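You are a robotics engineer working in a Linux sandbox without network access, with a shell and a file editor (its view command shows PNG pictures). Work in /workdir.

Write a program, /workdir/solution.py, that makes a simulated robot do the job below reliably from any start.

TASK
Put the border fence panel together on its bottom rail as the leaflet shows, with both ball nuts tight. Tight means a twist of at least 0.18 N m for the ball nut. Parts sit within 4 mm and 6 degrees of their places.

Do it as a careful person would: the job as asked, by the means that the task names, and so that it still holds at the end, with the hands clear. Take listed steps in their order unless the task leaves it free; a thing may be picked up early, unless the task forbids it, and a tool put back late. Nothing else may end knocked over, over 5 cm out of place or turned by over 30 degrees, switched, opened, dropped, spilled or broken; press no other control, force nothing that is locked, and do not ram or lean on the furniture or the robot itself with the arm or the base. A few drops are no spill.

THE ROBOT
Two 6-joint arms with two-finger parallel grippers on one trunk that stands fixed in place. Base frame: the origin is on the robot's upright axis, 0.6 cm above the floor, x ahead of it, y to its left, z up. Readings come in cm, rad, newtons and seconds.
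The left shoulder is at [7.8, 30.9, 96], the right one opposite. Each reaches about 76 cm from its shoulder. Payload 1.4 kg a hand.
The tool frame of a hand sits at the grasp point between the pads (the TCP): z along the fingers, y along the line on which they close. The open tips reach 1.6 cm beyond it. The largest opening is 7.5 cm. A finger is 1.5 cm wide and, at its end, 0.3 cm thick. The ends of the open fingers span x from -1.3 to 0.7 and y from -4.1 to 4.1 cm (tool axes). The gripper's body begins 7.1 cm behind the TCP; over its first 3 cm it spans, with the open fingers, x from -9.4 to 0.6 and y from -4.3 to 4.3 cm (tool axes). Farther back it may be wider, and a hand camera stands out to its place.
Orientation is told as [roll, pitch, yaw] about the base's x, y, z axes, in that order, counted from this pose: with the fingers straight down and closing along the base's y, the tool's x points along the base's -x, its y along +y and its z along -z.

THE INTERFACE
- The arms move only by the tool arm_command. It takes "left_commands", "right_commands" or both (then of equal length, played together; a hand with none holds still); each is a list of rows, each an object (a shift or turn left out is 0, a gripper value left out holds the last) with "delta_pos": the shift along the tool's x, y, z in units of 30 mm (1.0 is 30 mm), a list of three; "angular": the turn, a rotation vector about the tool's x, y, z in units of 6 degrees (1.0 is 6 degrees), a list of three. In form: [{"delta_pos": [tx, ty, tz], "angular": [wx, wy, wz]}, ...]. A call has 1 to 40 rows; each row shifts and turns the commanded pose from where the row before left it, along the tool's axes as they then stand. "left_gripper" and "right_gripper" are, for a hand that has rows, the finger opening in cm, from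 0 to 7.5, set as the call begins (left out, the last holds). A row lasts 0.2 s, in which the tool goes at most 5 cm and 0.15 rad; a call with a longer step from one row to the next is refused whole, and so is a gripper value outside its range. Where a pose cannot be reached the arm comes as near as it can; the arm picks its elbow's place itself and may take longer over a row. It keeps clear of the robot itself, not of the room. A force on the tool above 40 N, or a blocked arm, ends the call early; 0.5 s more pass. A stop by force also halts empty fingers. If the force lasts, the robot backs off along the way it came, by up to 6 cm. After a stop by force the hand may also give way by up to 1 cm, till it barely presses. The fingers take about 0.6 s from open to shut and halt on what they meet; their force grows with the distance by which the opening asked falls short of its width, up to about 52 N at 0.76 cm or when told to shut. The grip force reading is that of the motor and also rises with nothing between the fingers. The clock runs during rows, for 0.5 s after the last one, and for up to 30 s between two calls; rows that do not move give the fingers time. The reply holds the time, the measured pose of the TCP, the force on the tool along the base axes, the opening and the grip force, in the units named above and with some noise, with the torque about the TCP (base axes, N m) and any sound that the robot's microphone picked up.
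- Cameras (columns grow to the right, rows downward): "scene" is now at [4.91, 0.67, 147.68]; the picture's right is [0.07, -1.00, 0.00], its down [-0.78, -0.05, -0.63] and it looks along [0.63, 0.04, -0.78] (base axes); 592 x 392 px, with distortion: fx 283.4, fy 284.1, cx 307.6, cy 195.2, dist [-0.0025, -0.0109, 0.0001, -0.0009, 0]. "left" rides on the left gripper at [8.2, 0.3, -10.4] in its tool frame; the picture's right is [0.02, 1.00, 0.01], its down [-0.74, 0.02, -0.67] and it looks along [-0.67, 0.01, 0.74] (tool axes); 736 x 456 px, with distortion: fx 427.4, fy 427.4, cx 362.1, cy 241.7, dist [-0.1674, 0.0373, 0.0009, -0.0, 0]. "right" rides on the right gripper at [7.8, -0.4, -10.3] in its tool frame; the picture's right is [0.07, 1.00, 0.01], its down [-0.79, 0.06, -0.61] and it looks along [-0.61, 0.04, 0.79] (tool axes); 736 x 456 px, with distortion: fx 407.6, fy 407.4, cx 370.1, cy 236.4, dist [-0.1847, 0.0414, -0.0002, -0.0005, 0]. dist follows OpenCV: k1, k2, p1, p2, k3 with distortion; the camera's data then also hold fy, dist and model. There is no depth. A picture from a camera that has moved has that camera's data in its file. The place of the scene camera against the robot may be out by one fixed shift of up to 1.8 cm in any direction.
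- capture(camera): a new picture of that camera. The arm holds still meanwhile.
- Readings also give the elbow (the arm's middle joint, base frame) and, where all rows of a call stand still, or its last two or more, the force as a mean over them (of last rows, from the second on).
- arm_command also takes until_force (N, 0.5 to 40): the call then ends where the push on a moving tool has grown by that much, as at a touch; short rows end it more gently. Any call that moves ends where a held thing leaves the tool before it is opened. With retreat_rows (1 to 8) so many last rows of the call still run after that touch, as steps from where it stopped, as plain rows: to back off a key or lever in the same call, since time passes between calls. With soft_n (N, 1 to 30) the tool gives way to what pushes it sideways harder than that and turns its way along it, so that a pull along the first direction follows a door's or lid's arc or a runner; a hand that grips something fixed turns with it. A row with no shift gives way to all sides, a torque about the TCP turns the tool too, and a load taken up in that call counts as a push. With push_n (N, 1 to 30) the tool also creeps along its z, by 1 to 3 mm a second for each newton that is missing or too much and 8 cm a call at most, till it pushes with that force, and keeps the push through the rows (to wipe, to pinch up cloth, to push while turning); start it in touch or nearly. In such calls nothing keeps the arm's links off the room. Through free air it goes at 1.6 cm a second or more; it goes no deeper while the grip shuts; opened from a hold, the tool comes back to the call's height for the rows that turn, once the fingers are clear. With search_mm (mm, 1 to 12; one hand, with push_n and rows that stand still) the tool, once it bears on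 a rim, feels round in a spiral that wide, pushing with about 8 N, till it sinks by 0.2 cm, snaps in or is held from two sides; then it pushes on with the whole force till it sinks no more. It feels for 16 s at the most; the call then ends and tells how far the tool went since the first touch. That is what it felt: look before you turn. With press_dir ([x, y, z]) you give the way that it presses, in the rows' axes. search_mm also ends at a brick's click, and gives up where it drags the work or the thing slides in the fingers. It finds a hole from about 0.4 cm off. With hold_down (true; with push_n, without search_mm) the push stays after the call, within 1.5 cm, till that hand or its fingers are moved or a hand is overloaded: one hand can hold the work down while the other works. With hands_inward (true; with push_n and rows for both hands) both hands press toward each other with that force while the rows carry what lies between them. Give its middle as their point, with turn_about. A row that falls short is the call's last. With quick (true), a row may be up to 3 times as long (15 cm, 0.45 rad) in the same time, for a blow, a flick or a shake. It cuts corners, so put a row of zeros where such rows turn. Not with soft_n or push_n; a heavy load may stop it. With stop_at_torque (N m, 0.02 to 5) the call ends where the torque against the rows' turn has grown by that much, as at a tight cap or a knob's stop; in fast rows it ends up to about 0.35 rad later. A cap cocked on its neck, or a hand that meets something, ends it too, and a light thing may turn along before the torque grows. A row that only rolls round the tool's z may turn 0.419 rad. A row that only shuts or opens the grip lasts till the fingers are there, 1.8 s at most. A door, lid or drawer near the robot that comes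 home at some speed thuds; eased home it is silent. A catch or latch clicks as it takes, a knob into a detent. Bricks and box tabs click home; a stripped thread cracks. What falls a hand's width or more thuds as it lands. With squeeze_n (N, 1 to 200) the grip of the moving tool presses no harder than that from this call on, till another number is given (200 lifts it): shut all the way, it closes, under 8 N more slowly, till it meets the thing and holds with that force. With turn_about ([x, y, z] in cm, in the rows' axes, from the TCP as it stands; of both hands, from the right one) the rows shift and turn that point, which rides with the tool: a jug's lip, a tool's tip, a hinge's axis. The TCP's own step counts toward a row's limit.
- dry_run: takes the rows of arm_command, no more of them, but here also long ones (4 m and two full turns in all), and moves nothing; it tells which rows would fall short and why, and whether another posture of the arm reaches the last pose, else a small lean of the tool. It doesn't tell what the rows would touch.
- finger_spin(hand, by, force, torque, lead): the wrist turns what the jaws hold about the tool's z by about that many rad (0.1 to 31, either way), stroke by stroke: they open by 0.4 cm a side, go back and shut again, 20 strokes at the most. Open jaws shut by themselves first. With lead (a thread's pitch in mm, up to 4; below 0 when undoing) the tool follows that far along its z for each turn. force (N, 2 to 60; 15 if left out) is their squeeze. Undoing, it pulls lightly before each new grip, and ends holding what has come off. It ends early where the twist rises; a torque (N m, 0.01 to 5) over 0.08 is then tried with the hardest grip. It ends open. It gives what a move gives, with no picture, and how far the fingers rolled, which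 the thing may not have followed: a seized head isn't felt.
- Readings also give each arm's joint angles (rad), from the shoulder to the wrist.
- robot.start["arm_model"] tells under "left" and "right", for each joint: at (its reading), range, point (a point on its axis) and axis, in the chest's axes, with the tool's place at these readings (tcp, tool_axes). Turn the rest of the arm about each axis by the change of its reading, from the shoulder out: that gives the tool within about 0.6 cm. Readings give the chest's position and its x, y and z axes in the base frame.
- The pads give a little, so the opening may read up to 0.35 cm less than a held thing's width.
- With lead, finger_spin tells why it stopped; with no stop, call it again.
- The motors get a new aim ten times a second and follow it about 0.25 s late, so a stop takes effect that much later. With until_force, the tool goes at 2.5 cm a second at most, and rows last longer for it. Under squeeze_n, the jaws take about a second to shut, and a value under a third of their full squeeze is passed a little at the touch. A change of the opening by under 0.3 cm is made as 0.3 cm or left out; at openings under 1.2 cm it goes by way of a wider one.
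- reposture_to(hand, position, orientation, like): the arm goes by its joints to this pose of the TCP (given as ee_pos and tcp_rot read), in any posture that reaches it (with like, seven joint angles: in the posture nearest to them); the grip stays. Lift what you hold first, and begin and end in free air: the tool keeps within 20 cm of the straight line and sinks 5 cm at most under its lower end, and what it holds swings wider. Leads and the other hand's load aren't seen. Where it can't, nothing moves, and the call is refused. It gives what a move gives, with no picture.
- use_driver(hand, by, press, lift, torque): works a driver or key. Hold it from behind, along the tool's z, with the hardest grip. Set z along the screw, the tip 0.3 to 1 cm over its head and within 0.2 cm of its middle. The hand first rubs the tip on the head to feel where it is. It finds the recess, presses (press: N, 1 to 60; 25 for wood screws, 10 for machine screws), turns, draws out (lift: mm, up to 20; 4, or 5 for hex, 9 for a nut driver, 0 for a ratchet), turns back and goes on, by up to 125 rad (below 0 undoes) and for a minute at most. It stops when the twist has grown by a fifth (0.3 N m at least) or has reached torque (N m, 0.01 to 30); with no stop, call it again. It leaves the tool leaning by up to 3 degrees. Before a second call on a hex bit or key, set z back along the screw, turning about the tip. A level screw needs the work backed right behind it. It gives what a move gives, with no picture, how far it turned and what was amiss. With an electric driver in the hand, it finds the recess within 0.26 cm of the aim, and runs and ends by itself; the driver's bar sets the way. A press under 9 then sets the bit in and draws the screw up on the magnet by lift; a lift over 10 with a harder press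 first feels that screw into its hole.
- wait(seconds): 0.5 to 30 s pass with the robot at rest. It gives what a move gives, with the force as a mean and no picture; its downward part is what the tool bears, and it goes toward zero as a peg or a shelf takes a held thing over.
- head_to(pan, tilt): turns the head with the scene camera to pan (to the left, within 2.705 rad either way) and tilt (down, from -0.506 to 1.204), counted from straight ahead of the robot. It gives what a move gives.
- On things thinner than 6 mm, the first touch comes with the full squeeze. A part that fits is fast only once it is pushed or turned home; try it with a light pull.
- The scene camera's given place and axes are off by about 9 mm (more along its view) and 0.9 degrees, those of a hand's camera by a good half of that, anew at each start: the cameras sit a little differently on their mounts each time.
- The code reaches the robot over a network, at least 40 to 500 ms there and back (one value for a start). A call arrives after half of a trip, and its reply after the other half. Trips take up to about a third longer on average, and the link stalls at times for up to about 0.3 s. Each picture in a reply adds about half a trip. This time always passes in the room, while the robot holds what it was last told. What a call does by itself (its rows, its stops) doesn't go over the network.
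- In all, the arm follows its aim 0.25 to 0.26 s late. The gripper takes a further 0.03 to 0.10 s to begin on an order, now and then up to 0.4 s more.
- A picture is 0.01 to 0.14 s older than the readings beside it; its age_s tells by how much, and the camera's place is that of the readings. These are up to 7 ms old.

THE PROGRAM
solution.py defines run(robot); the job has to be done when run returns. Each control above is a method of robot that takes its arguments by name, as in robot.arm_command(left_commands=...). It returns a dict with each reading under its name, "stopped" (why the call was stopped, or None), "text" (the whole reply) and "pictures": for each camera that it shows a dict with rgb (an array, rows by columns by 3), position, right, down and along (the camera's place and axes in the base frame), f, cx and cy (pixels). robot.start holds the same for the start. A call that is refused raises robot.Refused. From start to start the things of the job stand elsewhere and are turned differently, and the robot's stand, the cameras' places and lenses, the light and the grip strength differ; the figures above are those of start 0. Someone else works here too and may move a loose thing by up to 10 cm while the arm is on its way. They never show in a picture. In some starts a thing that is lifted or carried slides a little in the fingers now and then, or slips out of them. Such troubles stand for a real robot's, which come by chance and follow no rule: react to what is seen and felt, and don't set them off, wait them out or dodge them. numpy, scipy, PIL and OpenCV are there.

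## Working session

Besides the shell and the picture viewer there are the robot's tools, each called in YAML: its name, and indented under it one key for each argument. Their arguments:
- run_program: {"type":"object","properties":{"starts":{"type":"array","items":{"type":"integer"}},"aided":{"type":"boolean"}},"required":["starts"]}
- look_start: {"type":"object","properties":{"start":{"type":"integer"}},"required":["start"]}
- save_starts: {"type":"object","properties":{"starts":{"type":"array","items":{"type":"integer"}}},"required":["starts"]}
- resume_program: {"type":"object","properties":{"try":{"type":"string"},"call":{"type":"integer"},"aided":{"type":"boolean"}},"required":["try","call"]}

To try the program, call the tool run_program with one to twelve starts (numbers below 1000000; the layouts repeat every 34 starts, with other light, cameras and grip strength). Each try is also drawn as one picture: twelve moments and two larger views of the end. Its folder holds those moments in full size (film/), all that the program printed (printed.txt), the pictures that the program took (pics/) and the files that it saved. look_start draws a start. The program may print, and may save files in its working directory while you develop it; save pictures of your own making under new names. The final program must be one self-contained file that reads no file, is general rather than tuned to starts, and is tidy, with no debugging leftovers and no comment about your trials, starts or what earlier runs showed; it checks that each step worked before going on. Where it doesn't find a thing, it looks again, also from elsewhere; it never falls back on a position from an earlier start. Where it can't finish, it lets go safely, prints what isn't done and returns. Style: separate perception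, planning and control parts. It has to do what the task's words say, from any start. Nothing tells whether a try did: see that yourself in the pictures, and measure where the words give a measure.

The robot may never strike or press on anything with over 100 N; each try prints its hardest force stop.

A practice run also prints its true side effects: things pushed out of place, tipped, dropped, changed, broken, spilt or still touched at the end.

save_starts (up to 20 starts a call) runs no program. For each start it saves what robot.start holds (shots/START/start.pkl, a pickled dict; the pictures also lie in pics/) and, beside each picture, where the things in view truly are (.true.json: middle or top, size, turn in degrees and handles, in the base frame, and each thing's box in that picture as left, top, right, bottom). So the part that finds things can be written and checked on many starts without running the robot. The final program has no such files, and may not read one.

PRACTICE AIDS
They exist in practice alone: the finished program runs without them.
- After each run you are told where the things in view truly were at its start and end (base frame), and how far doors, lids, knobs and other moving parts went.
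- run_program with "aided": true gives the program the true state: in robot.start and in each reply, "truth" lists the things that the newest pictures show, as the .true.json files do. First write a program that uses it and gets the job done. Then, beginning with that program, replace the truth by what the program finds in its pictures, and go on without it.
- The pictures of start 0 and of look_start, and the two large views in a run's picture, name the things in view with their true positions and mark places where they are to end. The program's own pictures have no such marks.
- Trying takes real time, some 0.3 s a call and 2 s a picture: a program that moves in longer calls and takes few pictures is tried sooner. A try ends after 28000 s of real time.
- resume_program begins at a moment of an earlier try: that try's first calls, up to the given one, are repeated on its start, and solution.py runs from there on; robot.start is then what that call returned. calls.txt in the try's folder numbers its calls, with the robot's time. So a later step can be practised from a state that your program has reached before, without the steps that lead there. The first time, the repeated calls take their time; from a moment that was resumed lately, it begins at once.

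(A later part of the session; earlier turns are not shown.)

View /workdir/tmp/a.png

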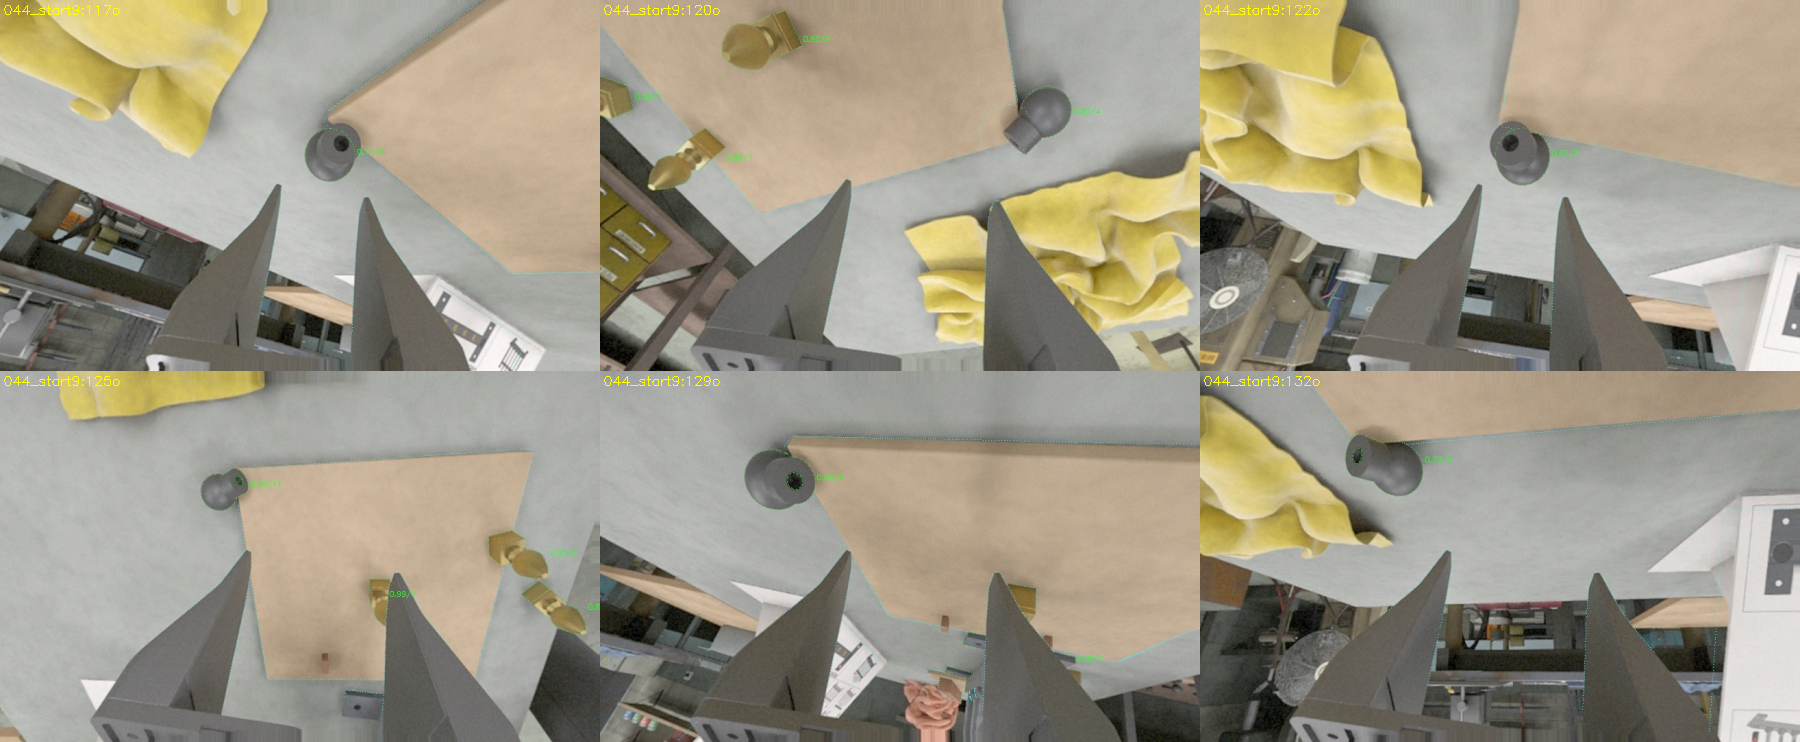

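```bash
cd /workdir/dev; cat src/30_belief.py
```

```text
# =============================================================================
# Perception: one Kalman filter over the arms, the cameras and the parts
# =============================================================================

JITTER = 0.0015
FOOT_SPREAD = (2.5, 2.0, 1.5, 0.006, 0.01, 0.005)
LARGEST_ELBOW_ERROR = 0.15
USUAL_BENCH_HEIGHT = 74.0
SUSPECT, SEEN, SURE = 0, 1, 2
NEW_SIDE = np.cos(14 * DEG)


def fit_floor(seen, shape):
    """The covariance that is left in even the best fit, largest along the line of sight."""
    sight = np.r_[shape.centre - inverse(seen)[:3, 3], np.zeros(4)]
    spin = 0.0015 + 0.005 * norm(sight) / shape.extent[0] ** 2
    floor = np.diag(np.square([0.012] * 3 + [0.0015, 0.0015, spin, 0.002])) + 0.005 ** 2 * np.outer(sight, sight)
    return floor * (30 if shape.is_motley else 1)


class Frame:
    """An uncertain pose, in the world or riding on another frame."""

    def __init__(self, world, local, spread, parent=None):
        self.world, self.local, self.parent = world, local, parent
        self.slot = world.allot(self, spread)

    @property
    def pose(self):
        return self.local if self.parent is None else self.parent.pose @ self.local

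    def sensitivity(self):
        """This frame's twist for a unit error of each unknown of the filter."""
        if self.parent is None:
            rows = np.zeros((6, len(self.world.covariance)))
        else:
            rows = adjoint(inverse(self.local)) @ self.parent.sensitivity()
        rows[:, self.slot] += np.eye(6)
        return rows

    def correct(self, change):
        self.local = self.local @ from_twist(change)

    def loosen(self, spread, about=None):
        """Admits an unseen move, given as spreads in the axes of the world pose 'about'."""
        carry = np.eye(6) if about is None else adjoint(inverse(self.pose) @ about)
        self.world.covariance[self.slot, self.slot] += (carry * np.square(spread)) @ carry.T

    def reset(self, place, spread, about=None):
        self.local = place if self.parent is None else inverse(self.parent.pose) @ place
        self.world.covariance[self.slot, :] = self.world.covariance[:, self.slot] = 0
        self.loosen(spread, about)

    def ride_on(self, parent):
        place, rows = self.pose, self.sensitivity()
        self.parent, self.local = parent, place
        if parent is not None:
            self.local = inverse(parent.pose) @ place
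            rows -= adjoint(inverse(self.local)) @ parent.sensitivity()
        change = np.eye(len(self.world.covariance))
        change[self.slot] = rows
        self.world.covariance = change @ self.world.covariance @ change.T


class Part(Frame):
    """A thing on the bench. It has a seat once it is fitted.

    A loose part is only a suspect till a hand has seen it, and is sure once seen from a second side.
    The haunts of a held part are the poses that it came from and is bound for.
    """
    is_tight = False

    def __init__(self, world, kind, place, parent):
        super().__init__(world, inverse(parent.pose) @ place, np.zeros(6), parent)
        self.kind, self.shape, self.seat, self.setbacks, self.haunts = kind, kind.shape, None, 0, []
        self.certainty, self.first_bearing = SURE if kind in FIXTURES else SUSPECT, None
        world.parts.append(self)

    def correct(self, change):
        """A nut's turn about its own axis cannot be seen, and is left as it is."""
        super().correct(np.r_[change[:5], 0] if self.kind is NUT else change)

    def note_sighting(self, camera):
        bearing = unit(camera.pose[:3, 3] - self.centre)
        if self.certainty == SUSPECT:
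            self.certainty, self.first_bearing = SEEN, bearing
        elif self.certainty == SEEN and self.world.missing(self.kind) and bearing @ self.first_bearing < NEW_SIDE:
            self.certainty = SURE

    @property
    def size(self):
        return self.world.size_of(self.kind)

    @property
    def centre(self):
        return self.point(*self.shape.centre)

    @property
    def is_held(self):
        return isinstance(self.parent, Arm)

    @property
    def is_loose(self):
        return self.kind in LOOSE_KINDS and not (self.seat or self.is_held)

    @property
    def is_locked(self):
        """Whether it is kept in its seat by a part fitted later, or by its own thread."""
        keepers = {SHOE: (PLAIN, TWISTED), TOP_RAIL: (NUT,), **dict.fromkeys(BARS, (TOP_RAIL,))}.get(self.kind, ())
        seats = [other.seat for other in self.world.of_kind(*keepers) if other.seat and self.seat]
        return self.is_tight or any(self.kind is not SHOE or seat.x == self.seat.x for seat in seats)

    def upset(self, far):
        """Admits that it may have slid in the fingers, or been pushed along the bench, by about so far."""
        if self.is_held:
            self.loosen(far * np.array([0.6, 0.03, 0.6, 0.03, 0.2, 0.03]), self.parent.pose)
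        else:
            turning = min(2 * far / self.shape.extent[0], 0.3 if self.kind in FIXTURES else 0.5)
            self.loosen([far, far, 0.01, 0.001, 0.001, turning], shift(*self.centre))

    def come_to_rest(self, place):
        """It has sunk to the height and the lean of this pose, about where it was."""
        middle = shift(*self.centre)
        offset = to_twist(inverse(middle) @ self.pose @ inverse(place) @ middle)
        resting = middle @ from_twist(offset * (1, 1, 0, 0, 0, 1)) @ inverse(middle) @ place
        self.local = inverse(self.parent.pose) @ resting
        self.upset(0.3 * abs(offset[Z]))

    def point(self, x=0.0, y=0.0, z=0.0):
        return apply(self.pose, self.size * np.array([x, y, z]))


class Arm:
    """Where an arm truly is, given its readings and its estimated errors.

    Each joint is off by a constant, by sag under gravity, by flex under the motor's effort,
    by backlash, by more near full stretch, and by a little jitter that is new at each move.
    The foot seems shifted by so much that fingers pointing down are about where they are read.
    """

    def __init__(self, world, name, reply, shot):
        self.world, self.name = world, name
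        self.nominal_foot = shift(6, 30 * SIDES[name], 96)
        self.foot = Frame(world, self.nominal_foot @ turn(Y, -0.015), FOOT_SPREAD)
        self.errors = np.array([[0] * 6, [0, 0, 0, 0.006, 0.006, 0], [-0.06] * 6, [-0.002] * 6, [0] * 6, [0] * 6], float)
        self.slot = world.allot(self, np.ravel([
            [0.01, 0.01, 0.012, 0.065, 0.03, 0.045], [0, 0.001, 0.002, 0.006, 0.008, 0.008],
            [0.06] * 6, [0.002] * 6, [0.03] * 6, [JITTER] * 6]))
        usual = shift(42, 25 * SIDES[name], 85) @ FINGERS_DOWN
        self.joints = self.command = solve_joints(inverse(self.nominal_foot) @ usual)
        world.constrain(self.sensitivity()[:3], apply(inverse(self.pose), usual[:3, 3]), [0.4, 0.4, 0.2])
        self.command, self.lens = None, Picture(shot)
        self.read(reply)
        mount = inverse(self.nominal_foot @ forward(self.joints)) @ self.lens.told_pose
        self.camera = Frame(world, mount, [0.45, 0.45, 0.55, 0.005, 0.005, 0.005], self)

    def read(self, reply):
        axes = Rotation.from_euler("xyz", reply[f"{self.name}_tcp_rot"]).as_matrix()
        tool = inverse(self.nominal_foot) @ pose(axes, reply[f"{self.name}_ee_pos"]) @ FINGERS_DOWN
        side, raw = SIDES[self.name], reply[f"{self.name}_joint angles"]
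        joints = np.array([-side * raw[0], raw[1], raw[3] - QUARTER, raw[4], side * (raw[5] - QUARTER), -side * raw[6]])
        links, weights = link_frames(joints), np.repeat([0.05, 0.5], 3)
        twists = joint_twists(links, links[6]) * weights[:, None]
        miss = to_twist(inverse(links[6]) @ tool) * weights
        joints += np.linalg.solve(twists.T @ twists + np.eye(6), twists.T @ miss).clip(-0.002, 0.002)
        if self.command is None:
            self.command = joints
        else:
            self._renew_jitter(np.abs(joints - self.joints))
        self.joints = joints
        self.opening = reply[f"{self.name}_finger_gap"]
        self.force = np.array(reply.get(f"{self.name}_mean force", reply[f"{self.name}_ft_force"]))
        self.moment = np.array(reply[f"{self.name}_moment"])

    def _renew_jitter(self, travel):
        kept = np.exp(-np.maximum(travel - 0.001, 0) / 0.08)
        slot = np.arange(self.slot.stop - 6, self.slot.stop)
        covariance = self.world.covariance
        covariance[slot, :] *= kept[:, None]
        covariance[:, slot] *= kept
        covariance[slot, slot] += (1 - kept ** 2) * JITTER ** 2
        self.errors[-1] *= kept

    def _stretch(self, joints):
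        """The share of the foot's seeming shift that is lost, since a nearly straight elbow cannot account for it."""
        half_bend = (joints[..., 2] - STRAIGHT_ELBOW) / 2
        x, y, z = (self.foot.pose - self.nominal_foot)[:3, 3]
        bearing, slant = joints[..., 0], joints[..., 1] + half_bend
        outward = (x * np.cos(bearing) + y * np.sin(bearing)) * np.sin(slant) + z * np.cos(slant)
        utmost = np.maximum(half_bend - np.copysign(LARGEST_ELBOW_ERROR / 2, outward), 0)
        possible = FULL_SPAN * np.abs(np.cos(utmost) - np.cos(half_bend))
        return np.maximum(1 - possible / (np.abs(outward) + 1e-6), 0)

    def _stand(self, joints):
        lost = np.multiply.outer((self.nominal_foot - self.foot.pose)[:2, 3], self._stretch(joints))
        return shift(*lost) @ self.foot.pose

    def _error_terms(self, joints, effort):
        sag, ones = gravity_torques(joints), np.ones_like(joints)
        backlash = np.tanh(effort / 0.004 - sag / 0.05)
        return np.stack([ones, sag, effort * ones, backlash, self._stretch(joints)[..., None] * ones, ones], axis=-2)

    def deviation(self, joints, effort=0.0):
        return (self._error_terms(joints, effort) * self.errors).sum(axis=-2)

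    def links(self, joints, effort=0.0):
        true = joints + self.deviation(joints, effort)
        return self._stand(true)[..., None, :, :] @ link_frames(true)

    @property
    def effort(self):
        return np.clip(self.command - self.joints, -0.08, 0.08)

    @property
    def pose(self):
        return self.links(self.joints, self.effort)[6]

    @property
    def load(self):
        return next((part for part in self.world.parts if part.parent is self), None)

    def solve(self, tool):
        """The joint readings at which the tool truly has this pose."""
        true = solve_joints(inverse(self.foot.pose) @ tool)
        far = self._stretch(true) > 0
        for _ in range(5 * far.any()):
            true[far] = solve_joints(inverse(self._stand(true[far])) @ tool[far])
        return true - self.deviation(true)

    def joint_room(self, joints):
        """Distance to the stretched elbow or to the nearest limit, which holds for the read and the true angles."""
        offsets = self.errors[0]
        room = np.minimum(joints + offsets.clip(max=0) - JOINT_LOW, JOINT_HIGH - joints - offsets.clip(min=0))
        return np.nan_to_num(np.minimum(room.min(axis=-1), (joints[..., 2] + 1.2) / 3), nan=-1.0)

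    def upset(self, far):
        """Admits that the hand may be off by about so far in this posture."""
        slot = np.arange(self.slot.stop - 6, self.slot.stop)
        self.world.covariance[slot, slot] += (0.008 * far) ** 2

    def sensitivity(self):
        links = self.links(self.joints, self.effort)
        rows = adjoint(inverse(links[6]) @ self.foot.pose) @ self.foot.sensitivity()
        twists = joint_twists(links, links[6])
        rows[:, self.slot] = np.hstack([twists * term for term in self._error_terms(self.joints, self.effort)])
        return rows

    def correct(self, change):
        self.errors += change.reshape(self.errors.shape)

    def spheres(self, joints, opening, cargo=None):
        """Centres and radii of spheres that cover the arm, and a cargo given in tool axes."""
        hand = hand_spheres(opening, self.camera.local)
        if cargo is not None:
            hand = np.r_[hand, cargo]
        links = self.links(joints)
        frames = links[..., LINK_SPHERES[:, 0].astype(int), :3, :]
        on_links = np.einsum("...kij,kj->...ki", frames[..., :3], LINK_SPHERES[:, 1:4]) + frames[..., 3]
        on_hand = hand[:, :3] @ np.swapaxes(links[..., 6, :3, :3], -1, -2) + links[..., 6, None, :3, 3]
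        return np.concatenate([on_links, on_hand], axis=-2), np.r_[LINK_SPHERES[:, 4], hand[:, 3]]


class KitSize:
    """The factor by which all parts differ from their nominal size."""

    def __init__(self, world):
        self.value = 1.0
        self.slot = world.allot(self, [0.04])

    def correct(self, change):
        self.value *= np.exp(change[0])


class World:
    """All that is known about where things are, with one joint covariance."""

    def __init__(self):
        self.covariance = np.zeros((0, 0))
        self.members, self.parts, self.clutter, self.hunches = [], [], [], []
        self.arms, self.head, self.rail, self.front, self.clue = {}, None, None, None, None
        self.kit = KitSize(self)
        self.table = Frame(self, shift(z=USUAL_BENCH_HEIGHT), [0, 0, 1.5, 0.002, 0.002, 0])

    @property
    def size(self):
        return self.kit.value

    @property
    def bench(self):
        return self.table.pose[2, 3]

    def size_of(self, kind):
        return 1.0 if kind is LEAFLET else self.size

    def allot(self, member, spread):
        start = len(self.covariance)
        self.covariance = np.pad(self.covariance, (0, len(spread)))
        self.covariance[start:, start:] = np.diag(np.square(spread))
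        self.members.append(member)
        return slice(start, start + len(spread))

    def forget(self, part):
        self.parts.remove(part)
        self.members.remove(part)
        self.covariance = np.delete(np.delete(self.covariance, part.slot, 0), part.slot, 1)
        for member in self.members:
            if member.slot.start > part.slot.start:
                member.slot = slice(member.slot.start - 6, member.slot.stop - 6)

    @property
    def load(self):
        return next((part for part in self.parts if part.is_held), None)

    def other(self, arm):
        return next(each for each in self.arms.values() if each is not arm)

    def nearest_arm(self, point):
        return min(self.arms.values(), key=lambda arm: norm(arm.foot.pose[:3, 3] - point))

    def of_kind(self, *kinds):
        return [part for part in self.parts if part.kind in kinds]

    def missing(self, *kinds):
        return max(0, sum(kind.count for kind in kinds) - sum(part.certainty == SURE for part in self.of_kind(*kinds)))

    @property
    def unsure(self):
        return [part for part in self.parts if part.certainty < SURE]

    @property
    def suspects(self):
        return [part for part in self.parts if part.certainty == SUSPECT]

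    def inside_boards(self, points):
        """How far the points lie inside the edge of a board; negative off the boards."""
        depth = np.full(np.shape(points)[:-1], -99.0)
        for board in self.of_kind(RACK, BOARD):
            local, (low, high) = apply(inverse(board.pose), points)[..., :2], board.shape.boxes[0, :, :2] * self.size
            depth = np.maximum(depth, np.minimum(high - local, local - low).min(axis=-1))
        return depth

    def off_chocks(self, points):
        """How far the points lie from that half of the board on which the top rail's chocks stand."""
        board = self.of_kind(BOARD)[0]
        along, back, _ = np.moveaxis((points - board.centre) @ board.pose[:3, :3], -1, 0)
        side = np.sign((self.rail.centre - board.centre) @ board.pose[:3, 0])
        return np.maximum(np.abs(along * side - 7) - 3, np.abs(back) - 10)

    def inside_bench(self, points):
        """How far the points lie inside that part of the bench on which the kit is laid out."""
        along, back, _ = np.moveaxis(apply(inverse(self.front), points), -1, 0)
        return np.minimum(68 - np.abs(along), np.minimum(back, 66 - back))

    def support(self, points):
        """Height of the bench, or of a board on it, under the points."""
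        return self.bench + BOARD_THICKNESS * self.size * (self.inside_boards(points) > 0)

    def on_rail(self, x, z):
        return self.rail.pose @ shift(x * self.size, 0, z * self.size)

    def is_on_panel(self, point):
        along, across, height = apply(inverse(self.rail.pose), point) / self.size
        return abs(along) < 17 and abs(across) < 3 and height > RAIL_TOP

    def absorb(self, rows, information, pull):
        """Kalman update by evidence, in information form, on rows @ error."""
        cross = self.covariance @ rows.T
        gain = cross @ np.linalg.inv(np.eye(len(rows)) + information @ rows @ cross)
        self.covariance -= gain @ information @ cross.T
        self.covariance = (self.covariance + self.covariance.T) / 2
        change = gain @ pull
        for member in self.members:
            member.correct(change[member.slot])

    def constrain(self, rows, misses, spreads):
        weights = np.diag(1 / np.square(spreads))
        self.absorb(np.atleast_2d(rows), weights, weights @ misses)

    @staticmethod
    def relative_rows(frame, reference):
        """The twist of a frame against a reference frame, for each unknown of the filter."""
        return frame.sensitivity() - adjoint(inverse(frame.pose) @ reference.pose) @ reference.sensitivity()

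    def doubt(self, frame, reference, point):
        """Covariance, in world axes, of a point riding on a frame, against a reference frame."""
        rows = (adjoint(shift(*-point) @ frame.pose) @ self.relative_rows(frame, reference))[:3]
        return rows @ self.covariance @ rows.T

    def seize(self, arm, part):
        """The fingers have shut on a part. It now rides on the tool, midway between them and,
        unless their gap shows that they hold it over its corners, square to them."""
        part.haunts = [part.pose]
        part.ride_on(arm)
        part.seat = None
        part.loosen([0.05, 0.3, 0.05, 0.04, 0.015, 0.04], arm.pose)
        along, _, height = apply(inverse(part.local), (0, 0, 0.8))
        middle = (along * (part.kind is TOP_RAIL), 0, BALL_HEIGHT * self.size if part.kind is NUT else height)
        is_round = part.kind is NUT or (part.kind is FINIAL and height > 3)
        flat_axes = [] if is_round else [Z]
        if not is_round and (arm.opening < part.kind.width * self.size + 0.02 or part.kind is TOP_RAIL):
            flat_axes.append(np.abs(part.local[1, :2]).argmin())
            if part.kind is not TOP_RAIL:
                part.correct([0, 0, 0, 0, 0, wrap(np.arctan2(part.local[1, 1], part.local[1, 0]), QUARTER)])
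        else:
            part.loosen([0, 0, 0, 0, 0, 0.12])
        middle, axes = apply(part.local, middle), part.local[:3, flat_axes].T
        rows = adjoint(shift(*-middle) @ part.local) @ self.relative_rows(part, arm)
        self.constrain(np.r_[rows[[Y]], np.cross(axes, (0, 1, 0)) @ rows[3:]],
                       -np.r_[middle[Y], axes[:, Y]], [0.03] + [0.015] * len(axes))

    def lose(self, part):
        """The part is no longer where it was; it is to be looked for near there, and at its haunts on the panel."""
        self.clue = part.centre
        places = part.haunts if part.is_held else [part.pose]
        self.hunches += [(part.kind, place) for place in places if self.is_on_panel(apply(place, part.shape.centre))]
        self.forget(part)

    def screen(self, eye, owner, ignore=()):
        """What may block the view from the pose 'eye' of a camera on the arm 'owner'."""
        to_eye = inverse(eye)
        solids = [(to_eye @ part.pose, part.shape.slabs[int(part.kind is RACK):] * part.size, 0.06)
                  for part in self.parts if part not in ignore and part.kind is not BOARD]
        solids.append((to_eye, ROBOT_BODY.slabs[:1], 0.0))
        spheres = [np.zeros((0, 4))]
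        for arm in self.arms.values():
            hand = inverse(arm.camera.local) if arm is owner else to_eye @ arm.pose
            if arm not in ignore:
                solids.append((hand, hand_shape(arm.opening).slabs, 0.1 if arm is owner else 0.3))
            if arm is not owner:
                centres, radii = arm.spheres(arm.joints, arm.opening)
                spheres.append(np.c_[apply(to_eye, centres), radii + 0.3][radii > 0.78])
        return Screen(solids, np.vstack(spheres))

    def in_view(self, lens, eye, owner, points, ignore=()):
        seen = apply(inverse(eye), points)
        return lens.shows(seen) & ~self.screen(eye, owner, ignore).hides(seen)

    def has_close_view(self, arm, point, ignore=()):
        eye = arm.camera.pose
        return norm(point - eye[:3, 3]) < 33 and self.in_view(arm.lens, eye, arm, point[None], ignore)[0]

    def share_in_view(self, lens, eye, owner, part, ignore=()):
        """How much of a part a camera sees. A bar cannot be told without its top."""
        shape = part.shape
        points = apply(part.pose, np.r_[shape.core, [UP * (shape.extent[2] + 0.5)]] * part.size)
        shown = self.in_view(lens, eye, owner, points, [part, *ignore])
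        return shown[:-1].mean() * (shown[-1] or part.kind not in BARS)

    def match(self, picture, camera, thing):
        """Fits a part, or an arm's fingers, to a picture. Changes nothing."""
        is_part = isinstance(thing, Part)
        rows = np.r_[self.relative_rows(thing, camera), np.zeros((1, len(self.covariance)))]
        rows[6, self.kit.slot] = is_part
        shape, size = (thing.shape, thing.size) if is_part else (hand_shape(thing.opening), 1.0)
        seen = inverse(camera.pose) @ thing.pose
        floor = fit_floor(seen, shape)
        screen = self.screen(camera.pose, camera.parent, [thing] + self.suspects * (camera is not self.head))
        fit = OutlineFitter(picture, shape, seen, size, rows @ self.covariance @ rows.T + floor, screen).fit()
        if fit:
            fit.rows, fit.floor = rows, floor
        return fit

    def accept(self, fit):
        soften = np.linalg.inv(np.eye(7) + fit.information @ fit.floor)
        self.absorb(fit.rows, soften @ fit.information, soften @ fit.pull)

    def has_strayed(self, part, fit):
        """Whether a fit has settled on a neighbour of the part."""
        centre = apply(part.pose @ from_twist(fit.change), part.shape.centre * part.size)
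        return any(norm(other.centre - centre) < 1.6 for other in self.parts if other is not part and other.certainty == SURE)

    def measure(self, picture, camera, thing, merit=0.55, upset=0.0):
        """Updates the filter by a sighting of enough merit, trying also if the thing was upset by so far.

        Gives the fit, or None if the thing is out of view.
        """
        fit, kept = self.match(picture, camera, thing), self.covariance.copy()
        for share, gain in ((0.25, 0.06), (1, 0.12)) if fit and upset else ():
            arms = set(self.arms.values()) & ({thing.parent} ^ {camera.parent})
            is_kept_still = thing.parent in arms or thing.is_locked
            if fit.merit < (0.7 if is_kept_still or thing.kind in FIXTURES else 0.85):
                thing.upset(share * upset * (0.2 if is_kept_still else 1))
                for arm in arms:
                    arm.upset(share * upset)
                moved = self.match(picture, camera, thing)
                is_better = moved and moved.shown > 0.6 * fit.shown and moved.merit > max(0.62, fit.merit + gain)
                if is_better and not self.has_strayed(thing, moved):
                    fit, kept = moved, self.covariance.copy()
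        self.covariance = kept
        if fit and fit.merit >= merit:
            self.accept(fit)
        return fit

    def slide_of(self, picture, camera, bar):
        """How far a bar's face runs on, with no edge across it, below where its foot is thought to be."""
        eye, half = apply(inverse(bar.pose), camera.pose[:3, 3]), bar.kind.width / 2
        face, heights = bar.pose @ turn(Z, QUARTER * round(np.arctan2(eye[Y], eye[X]) / QUARTER)), np.arange(1, -4, -0.05)
        points = apply(face, shift(half, half * np.array([[-0.4], [0], [0.4]]), heights)[..., :3, 3] * bar.size)
        shown = self.in_view(picture, camera.pose, camera.parent, points.reshape(-1, 3), [bar]).reshape(3, -1).all(axis=0)
        pixels = picture.project(apply(inverse(camera.pose), points))
        light = np.log(picture.sample(pixels) + 15)
        span = int(np.clip(3.3 / norm(np.diff(pixels[1], axis=0)).mean(), 2, 16))
        is_end = (np.median(np.abs(light[:, span:] - light[:, :-span]).mean(axis=2), axis=0) > 0.08) | ~shown[span:]
        return 0.25 - heights[is_end.argmax() + span // 2]

    def tie(self, part, camera, fit):
        """Notes no more of a sighting than the part's heading, and that it lies on that line of sight."""
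        eye, axes = camera.pose[:3, 3], part.pose[:3, :3]
        sight = apply(part.pose @ from_twist(fit.change), part.shape.centre * part.size) - eye
        spot = eye + sight * (part.centre - eye)[2] / sight[2]
        place = shift(*spot) @ turn(Z, axes[2] @ fit.change[3:6]) @ shift(*-part.centre) @ part.pose
        part.local = inverse(part.parent.pose) @ place
        across = np.linalg.svd((sight @ axes)[None])[2][1:]
        self.constrain(across @ self.relative_rows(part, camera)[:3], [0, 0], [0.4, 0.4])
```

```bash
cd /workdir/dev; cat src/40_finder.py
```

```text
# =============================================================================
# Perception: finding things whose places are not known
# =============================================================================

CLOSE_VIEW = 42.0
LOOK_ALIKES = ((POST,), (PLAIN, TWISTED), (TOP_RAIL,), (FINIAL,), (SHOE, NUT))


def bench_grid(world, step, low=(14, -85), high=(95, 85)):
    """Points on the bench and its boards, as far as an arm can reach and a little more."""
    xs, ys = np.meshgrid(*(np.arange(first, last, step) for first, last in zip(low, high)))
    points = np.c_[xs.ravel(), ys.ravel(), np.zeros(xs.size)]
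    points = points[np.hypot(points[:, 0] - 6, np.abs(points[:, 1]) - 30) < 90]
    points[:, 2] = world.support(points)
    return points


@dataclass
class Guess:
    """Where a thing may be, with spreads in world axes about its middle, and what it stands in or on."""
    kind: Kind
    place: np.ndarray
    spread: tuple
    holder: Frame
    merit: float = 0.0


class Finder:
    """Searches one picture: first by colour, then by edges, and last by fitting the outline.

    The unknown parts are those that this picture has not borne out; they are looked for anew.
    """

    def __init__(self, world, picture, camera, unknown=()):
        self.world, self.picture, self.camera, self.unknown = world, picture, camera, list(unknown)
        self.is_close, self.to_eye = camera is not world.head, inverse(camera.pose)
        self.pixel = 1.15 * (camera.pose[2, 3] - world.bench + 4) / picture.focal
        self.edges = picture.edge_maps((0, 0), picture.valid.shape[::-1])
        self.warmth, self.masks = self._colours()

    def pixels(self, points):
        return self.picture.project(apply(self.to_eye, points))

    def cells(self, points):
        """Row and column of the points; those outside the picture fall on its rim."""
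        pixels, (rows, columns) = self.pixels(points) + 0.5, self.picture.valid.shape
        return pixels[..., 1].clip(0, rows - 1).astype(int), pixels[..., 0].clip(0, columns - 1).astype(int)

    def window(self, width):
        return np.ones((int(width / self.pixel) | 1,) * 2, np.uint8)

    def uncovered(self, boards=False):
        """Which pixels show neither the robot nor a known thing."""
        world, eye, mask = self.world, self.camera.pose, self.picture.valid.astype(np.uint8)
        solids = [apply(part.pose, solid * part.size) for part in world.parts if part not in self.unknown
                  for solid in part.shape.solids[int(part.kind in (RACK, BOARD) and not boards):]]
        solids += [apply(world.table.pose, list(itertools.product(*zip(low + (0, 2, 1), high - (0, 2, 3)))))
                   for low, high in world.clutter] + ROBOT_BODY.solids[:1]
        for arm in world.arms.values():
            solids += [apply(arm.pose, solid) for solid in hand_shape(arm.opening).solids]
            if arm is not self.camera.parent:
                solids += [centre + ring(0, radius + 0.5, sides=12) @ eye[:3, :3].T
                           for centre, radius in zip(*arm.spheres(arm.joints, arm.opening))]
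        for solid in solids:
            if ((solid - eye[:3, 3]) @ eye[:3, 2]).min() > 1:
                cv2.fillConvexPoly(mask, cv2.convexHull(np.round(self.pixels(solid)).astype(np.int32)), 0)
        return cv2.erode(mask, np.ones((3, 3), np.uint8)) > 0

    def _colours(self):
        """How warm each pixel is and which material it may show, judged against the colour of the bench."""
        rgb = cv2.GaussianBlur(self.picture.rgb, (0, 0), 0.7)
        spots = bench_grid(self.world, 1.0, (28, -60), (80, 60))
        if self.world.front is not None:
            spots = spots[(self.world.inside_boards(spots) < 0) & (self.world.inside_bench(spots) > 0)]
        samples = rgb[self.cells(spots)][self.uncovered()[self.cells(spots)]]
        red, green, blue = samples.T
        samples = samples[(green > 55) & (red < 1.45 * blue)]
        shade = rgb / (np.median(samples, axis=0) if len(samples) > 20 else np.median(rgb)) + 0.03
        red, green, blue = np.moveaxis(shade, 2, 0)
        light, warmth = shade.mean(axis=2), (red - blue) / (red + blue)
        purple = cv2.GaussianBlur((red + blue - 2 * green) / (3 * light), (0, 0), 0.7)
        darkness = light / cv2.morphologyEx(light, cv2.MORPH_CLOSE, self.window(9))
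        glow = warmth - cv2.morphologyEx(warmth, cv2.MORPH_OPEN, self.window(5))
        iron = ((darkness < 0.75) & (warmth < 0.12)) | ((darkness < 0.5) & (warmth < 0.3))
        return warmth, {
            "iron": iron, "steel": iron | ((purple > 0.012) & (warmth < 0.15) & (light < 1.3)),
            "brass": (warmth > 0.3) & (glow > 0.07) & (purple < 0.05), "wood": warmth > 0.14,
            "paper": cv2.erode(darkness, self.window(8)) < 0.75,
            "bench": (np.abs(warmth) < 0.08) & (darkness > 0.6) & (light > 0.35)}

    def colour_shares(self, spots, offsets, mask, least):
        """Which spots have enough of these offsets on the mask: 1 is right, -1 wrong and 0 covered."""
        index, right, wrong = np.arange(len(spots)), np.zeros(len(spots)), np.zeros(len(spots))
        for some in np.split(offsets, (1, 4)):
            values = mask[self.cells(spots[index, None] + some)]
            right[index] += (values > 0).sum(axis=1)
            wrong[index] += (values < 0).sum(axis=1)
            index = index[wrong[index] <= 2 + right[index]]
        shares = right / (right + wrong + 1)
        return np.where((right > 0.35 * len(offsets)) & (shares > least), shares, 0)

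    def edge_merits(self, kind, turned, spots, edges):
        """How well the outline of a thing with these axes meets the picture's edges at each spot."""
        size, merits = self.world.size_of(kind), np.zeros(len(spots))
        tiles = np.floor(spots[:, :2] / (90 * self.pixel)) @ (1, 1000)
        for tile in np.unique(tiles):
            some = spots[tiles == tile]
            seen = self.to_eye @ shift(*some.mean(axis=0)) @ turned
            points, normals = OutlineFitter(self.picture, kind.shape, seen, size, np.eye(7), Screen()).outline(np.zeros(7))
            if len(points) > 15:
                few = np.searchsorted(np.cumsum(emphasis(normals)), np.linspace(0.01, 0.99, 50))
                ways = np.round(np.arctan2(normals[few, 1], normals[few, 0]) / np.pi * EDGE_DIRECTIONS).astype(int)
                cells = self.cells(some[:, None] + apply(turned, points[few] * size))
                merits[tiles == tile] = edges[(ways % EDGE_DIRECTIONS, *cells)].mean(axis=1)
        return merits

    def spots_for(self, kind, step):
        spots, eye = bench_grid(self.world, step), self.camera.pose[:3, 3]
        if kind in LOOSE_KINDS:
            spots = spots[self.world.inside_bench(spots) > -0.5]
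            for leaflet in self.world.of_kind(LEAFLET):
                along, back, _ = apply(inverse(leaflet.pose), spots).T
                spots = spots[(np.abs(along) > 19) | (back < 0)]
        else:
            spots[:, 2] = self.world.bench
            if kind is not BOTTOM_RAIL:
                spots = spots[norm(spots - self.world.rail.centre) < 48]
        return spots[norm(spots - eye) < CLOSE_VIEW + kind.shape.extent.max() / 2] if self.is_close else spots

    def guesses(self, kind, leaning, most):
        """The likeliest places for a thing of this kind that rests with this lean."""
        world, size = self.world, self.world.size_of(kind)
        rest = kind.resting(leaning, size)
        length = np.abs(rest[:2, :3] * kind.shape.extent).max()
        step = max(0.3, length / 45)
        turn_step = min(2 * step / length, 0.3 if self.is_close else 0.4)
        if kind.period > np.pi:
            yaws = heading(world.rail.pose) + np.arange(-0.6, 0.6, turn_step)
        else:
            yaws = np.arange(0, kind.period if np.sin(leaning) < 0.1 else 2 * np.pi, turn_step) - np.pi
        mask = np.where(self.masks[kind.material], 1, -1).astype(np.int8) * self.uncovered(kind is BOARD)
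        edges = np.array([cv2.dilate(each, self.window(1.3 * step)) for each in self.edges])
        spots = self.spots_for(kind, step) + 0.6 * UP * (kind is TOP_RAIL)
        near_material = cv2.dilate((mask > 0).astype(np.uint8), self.window(1 + length / 10))
        spots = spots[near_material[self.cells(spots + apply(rest, kind.shape.centre * size))] > 0]
        found = [np.zeros((0, 5))]
        for yaw in yaws:
            turned = turn(Z, yaw) @ rest
            shares = self.colour_shares(spots, apply(turned, kind.shape.core * size), mask, 0.6)
            good = np.flatnonzero(shares)
            merits = self.edge_merits(kind, turned, spots[good], edges) + 0.3 * shares[good]
            found.append(np.c_[spots[good], np.full(len(good), yaw), merits])
        found, chosen = np.concatenate(found), []
        while len(found) and len(chosen) < most and found[:, 4].max() > 0.45:
            best = found[found[:, 4].argmax()]
            chosen.append(best)
            is_crowded = sum(norm(each[:2] - best[:2]) < 2 for each in chosen) > self.is_close
            is_alike = is_crowded | (np.abs(wrap(found[:, 3] - best[3], np.ptp(yaws) + turn_step)) < 1.5 * turn_step)
            found = found[~((norm(found[:, :2] - best[:2]) < 2) & is_alike)]
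        return [Guess(kind, shift(*each[:3]) @ turn(Z, each[3]) @ rest,
                      self.spread_at(kind, each[:3], step, turn_step), world.table) for each in chosen]

    def spread_at(self, kind, spot, step, turn_step):
        """Small things may lean on a board's edge, and the top rail on whatever is under it."""
        height, tilt = 0.03, 0.003
        if kind is TOP_RAIL:
            height, tilt = 0.6, 0.05
        elif kind is LEAFLET:
            tilt = 0.03
        elif kind in SMALL_KINDS:
            height, tilt = (0.35, 0.17) if abs(self.world.inside_boards(spot)) < 2 else (0.04, 0.015)
        return step, step, height, tilt, tilt, 0.6 * turn_step

    def over_edge(self, guess):
        """The same guess, but tipped over the edge of the nearest board."""
        world, eye, foot = self.world, self.camera.pose[:3, 3], guess.place[:3, 3]
        inward = unit(world.inside_boards(foot + np.eye(3)) - world.inside_boards(foot - np.eye(3)))
        foot = eye + (foot - eye) * (world.bench + 0.55 - eye[Z]) / (foot - eye)[Z]
        place = shift(*foot) @ from_twist(np.r_[0, 0, 0, 0.42 * np.cross(inward, UP)]) @ pose(guess.place[:3, :3])
        return Guess(guess.kind, place, (0.35, 0.35, 0.1, 0.07, 0.07, 0.25), guess.holder)

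    def hunch_guesses(self, kind):
        """Where a lost part may have stayed behind. What is let go of over its seat may hang above that."""
        height = {NUT: 0.6, FINIAL: 0.4, TOP_RAIL: 1.5, **dict.fromkeys(BARS, 1.0)}.get(kind, 0.05)
        spread = (0.4, 0.4, height, 0.03, 0.03, 0.5 / kind.shape.extent[0])
        return [Guess(kind, place, spread, self.world.rail) for lost, place in self.world.hunches if lost is kind]

    def rack_guesses(self, kind):
        holes = [(x, 0) for x in RACK_POSTS] if kind is POST else [(x, RACK_DEPTH) for x in RACK_PICKETS]
        return [Guess(kind, rack.pose @ shift(*self.world.size * np.r_[hole, RACK_FLOOR]),
                      (0.15, 0.15, 0.05, 0.006, 0.006, 0.01), rack) for rack in self.world.of_kind(RACK) for hole in holes]

    def all_guesses(self, kinds, fallen=False):
        """Guesses for things as they are laid out, or for bars that have fallen over."""
        for kind in kinds:
            may_lie = kind not in BARS and (self.is_close or kind is not SHOE)
            for leaning in kind.leans if fallen else (0, *kind.leans * may_lie):
                for guess in self.guesses(kind, leaning, 2 + 2 * kind.count):
                    yield guess
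                    if kind is SHOE and not leaning and abs(self.world.inside_boards(guess.place[:3, 3])) < 2:
                        yield self.over_edge(guess)
            if not fallen:
                yield from self.hunch_guesses(kind) + (self.rack_guesses(kind) if kind in BARS else [])

    def share_in_view(self, part):
        return self.world.share_in_view(self.picture, self.camera.pose, self.camera.parent, part, self.unknown)

    def share_on_material(self, part, mask=True):
        points = apply(part.pose, part.shape.core * self.world.size)
        return (self.masks[part.kind.material] & mask)[self.cells(points)].mean()

    def is_gone(self, part, mask=True):
        """Whether the picture clearly shows that nothing of the kind is where the part should be."""
        is_near = not self.is_close or norm(part.centre - self.camera.pose[:3, 3]) < CLOSE_VIEW
        return is_near and self.share_in_view(part) > 0.8 and self.share_on_material(part, mask) < 0.15

    def block_flaw(self, part, fit):
        """What a rack's fit loses in merit if its blocks do not look redder than its board."""
        if part.kind is not RACK:
            return 0
        rows = [(0, RACK_TOP), (RACK_DEPTH, RACK_TOP), (-6, BOARD_THICKNESS), (-9, BOARD_THICKNESS)]
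        points = np.array([(x, y, z) for y, z in rows for x in np.linspace(-6.5, 6.5, 20)])
        red, green, _ = self.picture.rgb[self.cells(apply(part.pose @ from_twist(fit.change), points * part.size))].T
        blocks, board = np.percentile(((red - green) / (red + green + 1)).reshape(2, -1), 70, axis=1)
        return np.clip(0.3 - 5 * (blocks - board), 0, 0.3)

    def has_room(self, guess, centre, others):
        """Whether a thing with this middle keeps out of the other parts, and out of the rack's blocks."""
        for rack in self.world.of_kind(RACK):
            spot, boxes = apply(inverse(rack.pose), centre)[:2] / rack.size, rack.shape.boxes[1:, :, :2]
            if guess.holder is not rack and ((boxes[:, 0] < spot) & (spot < boxes[:, 1])).all(axis=1).any():
                return False
        return all(norm((centre - other.centre)[:2]) > 0.42 * (guess.kind.width + other.kind.width) for other in others)

    def try_out(self, guess, least=np.inf):
        """Fits a guess and notes its merit. With enough of it, the thing joins the world."""
        world, kind = self.world, guess.kind
        others = [other for other in world.of_kind(*[kind] if guess.holder is world.rail else LOOSE_KINDS)
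                  if other not in self.unknown and not other.is_held]
        part = Part(world, kind, guess.place, guess.holder)
        part.loosen(guess.spread, shift(*part.centre))
        share = self.share_in_view(part)
        fit = world.match(self.picture, self.camera, part) if share > (0.5 if self.is_close else 0.3) else None
        guess.merit = 0
        if fit and fit.shown > 0.4:
            centre = apply(part.pose @ from_twist(fit.change), part.shape.centre * world.size)
            if kind in FIXTURES or self.has_room(guess, centre, others):
                is_fallen = lean(guess.place) > 0.5 and not (kind is NUT and lean(guess.place) > 1)
                oddness = 2 * is_fallen + (kind in BARS and guess.holder is world.table) + (guess.holder is world.rail)
                guess.merit = fit.merit - 0.2 * (1 - fit.shown) - 0.06 * oddness - self.block_flaw(part, fit)
        if guess.merit < least:
            return world.forget(part)
        if guess.holder is world.table:
            part.loosen((8, 8, 0, 0, 0, 0.3 * (kind in FIXTURES)), shift(*part.centre))
        if self.is_close or kind is TOP_RAIL:
            part.note_sighting(self.camera)
        if part.certainty and kind not in (LEAFLET, BOARD):
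            return world.accept(fit)
        return world.tie(part, self.camera, fit)

    def lacks(self, kinds):
        """From afar, look-alikes are only told apart by their number, and one too many is kept in mind."""
        known = [part for part in self.world.of_kind(*kinds) if part not in self.unknown]
        spare = SHOE in kinds and not self.is_close and self.world.missing(*kinds) > 0
        return len(known) < sum(kind.count for kind in kinds) + spare

    def find(self, kinds, guesses, least):
        """Adopts the best of the guesses, as long as the kit lacks things of these kinds."""
        guesses = list(guesses) if self.lacks(kinds) else []
        for guess in guesses:
            self.try_out(guess)
        for guess in sorted(guesses, key=lambda each: -each.merit):
            if guess.merit > least and self.lacks([guess.kind] if self.is_close else kinds):
                self.try_out(guess, least)
        self.to_eye = inverse(self.camera.pose)

    def find_front(self):
        """The bench's front edge, which runs close before the boards, as a frame with x along it and y onto the bench."""
        yaws, gaps = (each.ravel() for each in np.meshgrid(np.arange(-0.6, 0.6, 0.01), np.arange(12, 40, 0.3)))
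        frames = self.world.rail.pose @ turn(Z, yaws) @ shift(y=-gaps)
        oddness = 0.004 * gaps
        for board in self.world.of_kind(RACK, BOARD):
            corners = apply(board.pose, board.shape.solids[0] * board.size)
            margins = ((corners - frames[:, None, :3, 3]) * frames[:, None, :3, Y]).sum(axis=2).min(axis=1)
            oddness += 0.05 * np.maximum(np.abs(margins - 5.5) - 5, 0)
        along, inward, _, middle = np.moveaxis(frames[:, None, :3], -1, 0)
        line = middle + along * np.linspace(-62, 62, 50)[:, None]
        run = self.pixels(line[:, 30]) - self.pixels(line[:, 20])
        ways = np.round(np.arctan2(run[:, 0], -run[:, 1]) / np.pi * EDGE_DIRECTIONS).astype(int) % EDGE_DIRECTIONS
        on_bench = sum(self.masks["bench"][self.cells(line + depth * inward)] for depth in (1, 2.5, 4.5)) / 3
        shown = self.uncovered()[self.cells(line)]
        contrast = norm(self.picture.rgb[self.cells(line + inward)] - self.picture.rgb[self.cells(line - inward)])
        merits = self.edges[(ways[:, None], *self.cells(line))] * on_bench ** 2 * contrast / (contrast + 15)
        return frames[np.argmax((merits * shown).sum(axis=1) / (shown.sum(axis=1) + 8) - oddness)]

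    def _trace_side(self, board, frame, side, slack, shown):
        """How far the board reaches toward one side of a frame, and how clearly its edge shows there."""
        size, (low, high) = self.world.size, board.shape.boxes[0, :, :2]
        reach, ahead, _, behind = np.roll(np.r_[high, -low], -side) * size
        frame = frame @ turn(Z, side * QUARTER)
        height = BOARD_THICKNESS * size * (apply(inverse(frame), self.camera.pose[:3, 3])[0] < reach)
        outs = np.arange(reach - slack, reach + slack, 0.08)
        points = apply(frame, shift(outs[:, None], np.linspace(1.5 - behind, ahead - 1.5, 30), height)[..., :3, 3])
        inner, outer, beyond = (self.picture.sample(self.pixels(points + out * frame[:3, 0]), self.warmth)
                                for out in (-1.5 * self.pixel, 1.5 * self.pixel, 4.0))
        usable = shown[self.cells(points)]
        steps = (inner - np.abs(outer)).clip(0, 0.4) * (outer < 0.6 * inner) * np.where(beyond < 0.6 * inner, 1, 0.4)
        steps = (steps * usable).sum(axis=1) / (usable.sum(axis=1) + 6)
        return (outs[steps.argmax()] if steps.max() > 0.07 else reach) / size, steps.max()

    def trace_boards(self, slack):
        """Finds the edges of the boards, whose sizes vary, within this distance of where they are thought to be."""
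        shown = self.uncovered()
        for board in self.world.of_kind(RACK, BOARD):
            yaws = np.arange(-0.2, 0.2, 0.01) if board.kind is BOARD and not self.is_close else [0.0]
            sides = np.array([[self._trace_side(board, board.pose @ turn(Z, yaw), side, slack, shown)
                               for side in range(4)] for yaw in yaws])
            best = sides[..., 1].sum(axis=1).argmax()
            board.correct([0, 0, 0, 0, 0, yaws[best]])
            if board.kind is RACK:
                sides[best, ::2, 0] = RACK.shape.extent[0] / 2
            board.shape = board_shape(sides[best, :, 0], board.kind is RACK)

    def find_fixtures(self):
        world = self.world
        for kind in FIXTURES:
            if world.missing(kind) and (world.rail or kind is BOTTOM_RAIL):
                self.find([kind], self.guesses(kind, 0, 4), 0.2 if kind is LEAFLET else 0.3)
            world.rail = next(iter(world.of_kind(BOTTOM_RAIL)), None)
        if world.front is None and not world.missing(*FIXTURES):
            self.trace_boards(7)
            world.front = self.find_front()
            self.find_clutter()

    def joint_merit(self):
        """How well the unknown parts fit where they are thought to be."""
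        fits = [(part, self.world.match(self.picture, self.camera, part)) for part in self.unknown]
        return np.mean([fit.merit - self.block_flaw(part, fit) if fit and fit.shown > 0.3 else 0.3 for part, fit in fits])

    def find_again(self, fixture):
        """Looks round a fixture for a place where it fits clearly better with all that is on it, and notes it there."""
        world, start, kept = self.world, fixture.local, self.world.covariance.copy()
        best, least = start, max(0.6, self.joint_merit() + 0.15)
        fixture.upset(0.8)
        for guess in self.guesses(fixture.kind, 0, 5):
            offset = (guess.place - world.table.pose @ start)[:2, 3]
            fixture.local = shift(*offset) @ start @ turn(Z, wrap(heading(guess.place) - heading(start), np.pi))
            merit = self.joint_merit() if norm(offset) < 13 else 0
            if merit > least:
                least, best = merit, fixture.local
        fixture.local = best
        fit = best is not start and world.match(self.picture, self.camera, fixture)
        world.covariance = kept
        if fit:
            fixture.upset(4)
            world.accept(fit)

    def find_clutter(self):
        """Notes the cloths, which are all that is large, warm in colour and not a board."""
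        cloth = (self.masks["wood"] & self.uncovered(boards=True)).astype(np.uint8)
        cloth = cv2.morphologyEx(cv2.morphologyEx(cloth, cv2.MORPH_CLOSE, self.window(1.5)), cv2.MORPH_OPEN, self.window(5))
        spots = bench_grid(self.world, 2.5)
        spots = spots[(cloth[self.cells(spots + 2 * UP)] > 0) & (np.abs(spots[:, 1]) > 15)]
        for x in np.unique(spots[:, 0]):
            ys = np.sort(spots[spots[:, 0] == x, 1])
            for run in np.split(ys, np.flatnonzero(np.diff(ys) > 3) + 1):
                self.world.clutter.append((np.r_[x - 1.2, run[0] - 0.5, 0], np.r_[x + 1.2, run[-1] + 0.5, 6]))

    def find_parts(self):
        """Finds what the kit lacks, and drops the suspects that this explains or refutes."""
        world, least = self.world, 0.62 if self.is_close else 0.5
        for part in world.suspects if not self.is_close else []:
            world.forget(part)
        for kinds in LOOK_ALIKES:
            if kinds[0] in BARS:
                self.find(kinds, (guess for kind in kinds for guess in self.rack_guesses(kind)), least + 0.06)
        for kinds in LOOK_ALIKES:
            self.find(kinds, self.all_guesses(kinds), least)
            standing = [part for part in world.of_kind(*kinds) if lean(part.pose) < 0.5]
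            if kinds[0] in BARS and len(standing) < sum(kind.count for kind in kinds):
                self.find(kinds, self.all_guesses(kinds, fallen=True), least)
        unexplained = self.uncovered()
        for part in self.unknown:
            heirs = [other for other in world.of_kind(*LOOSE_KINDS)
                     if other not in self.unknown and norm(other.centre - part.centre) < 2.5]
            for heir in heirs:
                heir.setbacks = part.setbacks
            if heirs or self.is_gone(part, unexplained):
                world.forget(part)
        world.hunches = [hunch for hunch in world.hunches if world.missing(hunch[0])]
        for part in world.unsure:
            kinds = next(kinds for kinds in LOOK_ALIKES if part.kind in kinds)
            if not world.missing(*([part.kind] if part.certainty else kinds)):
                world.forget(part)
```

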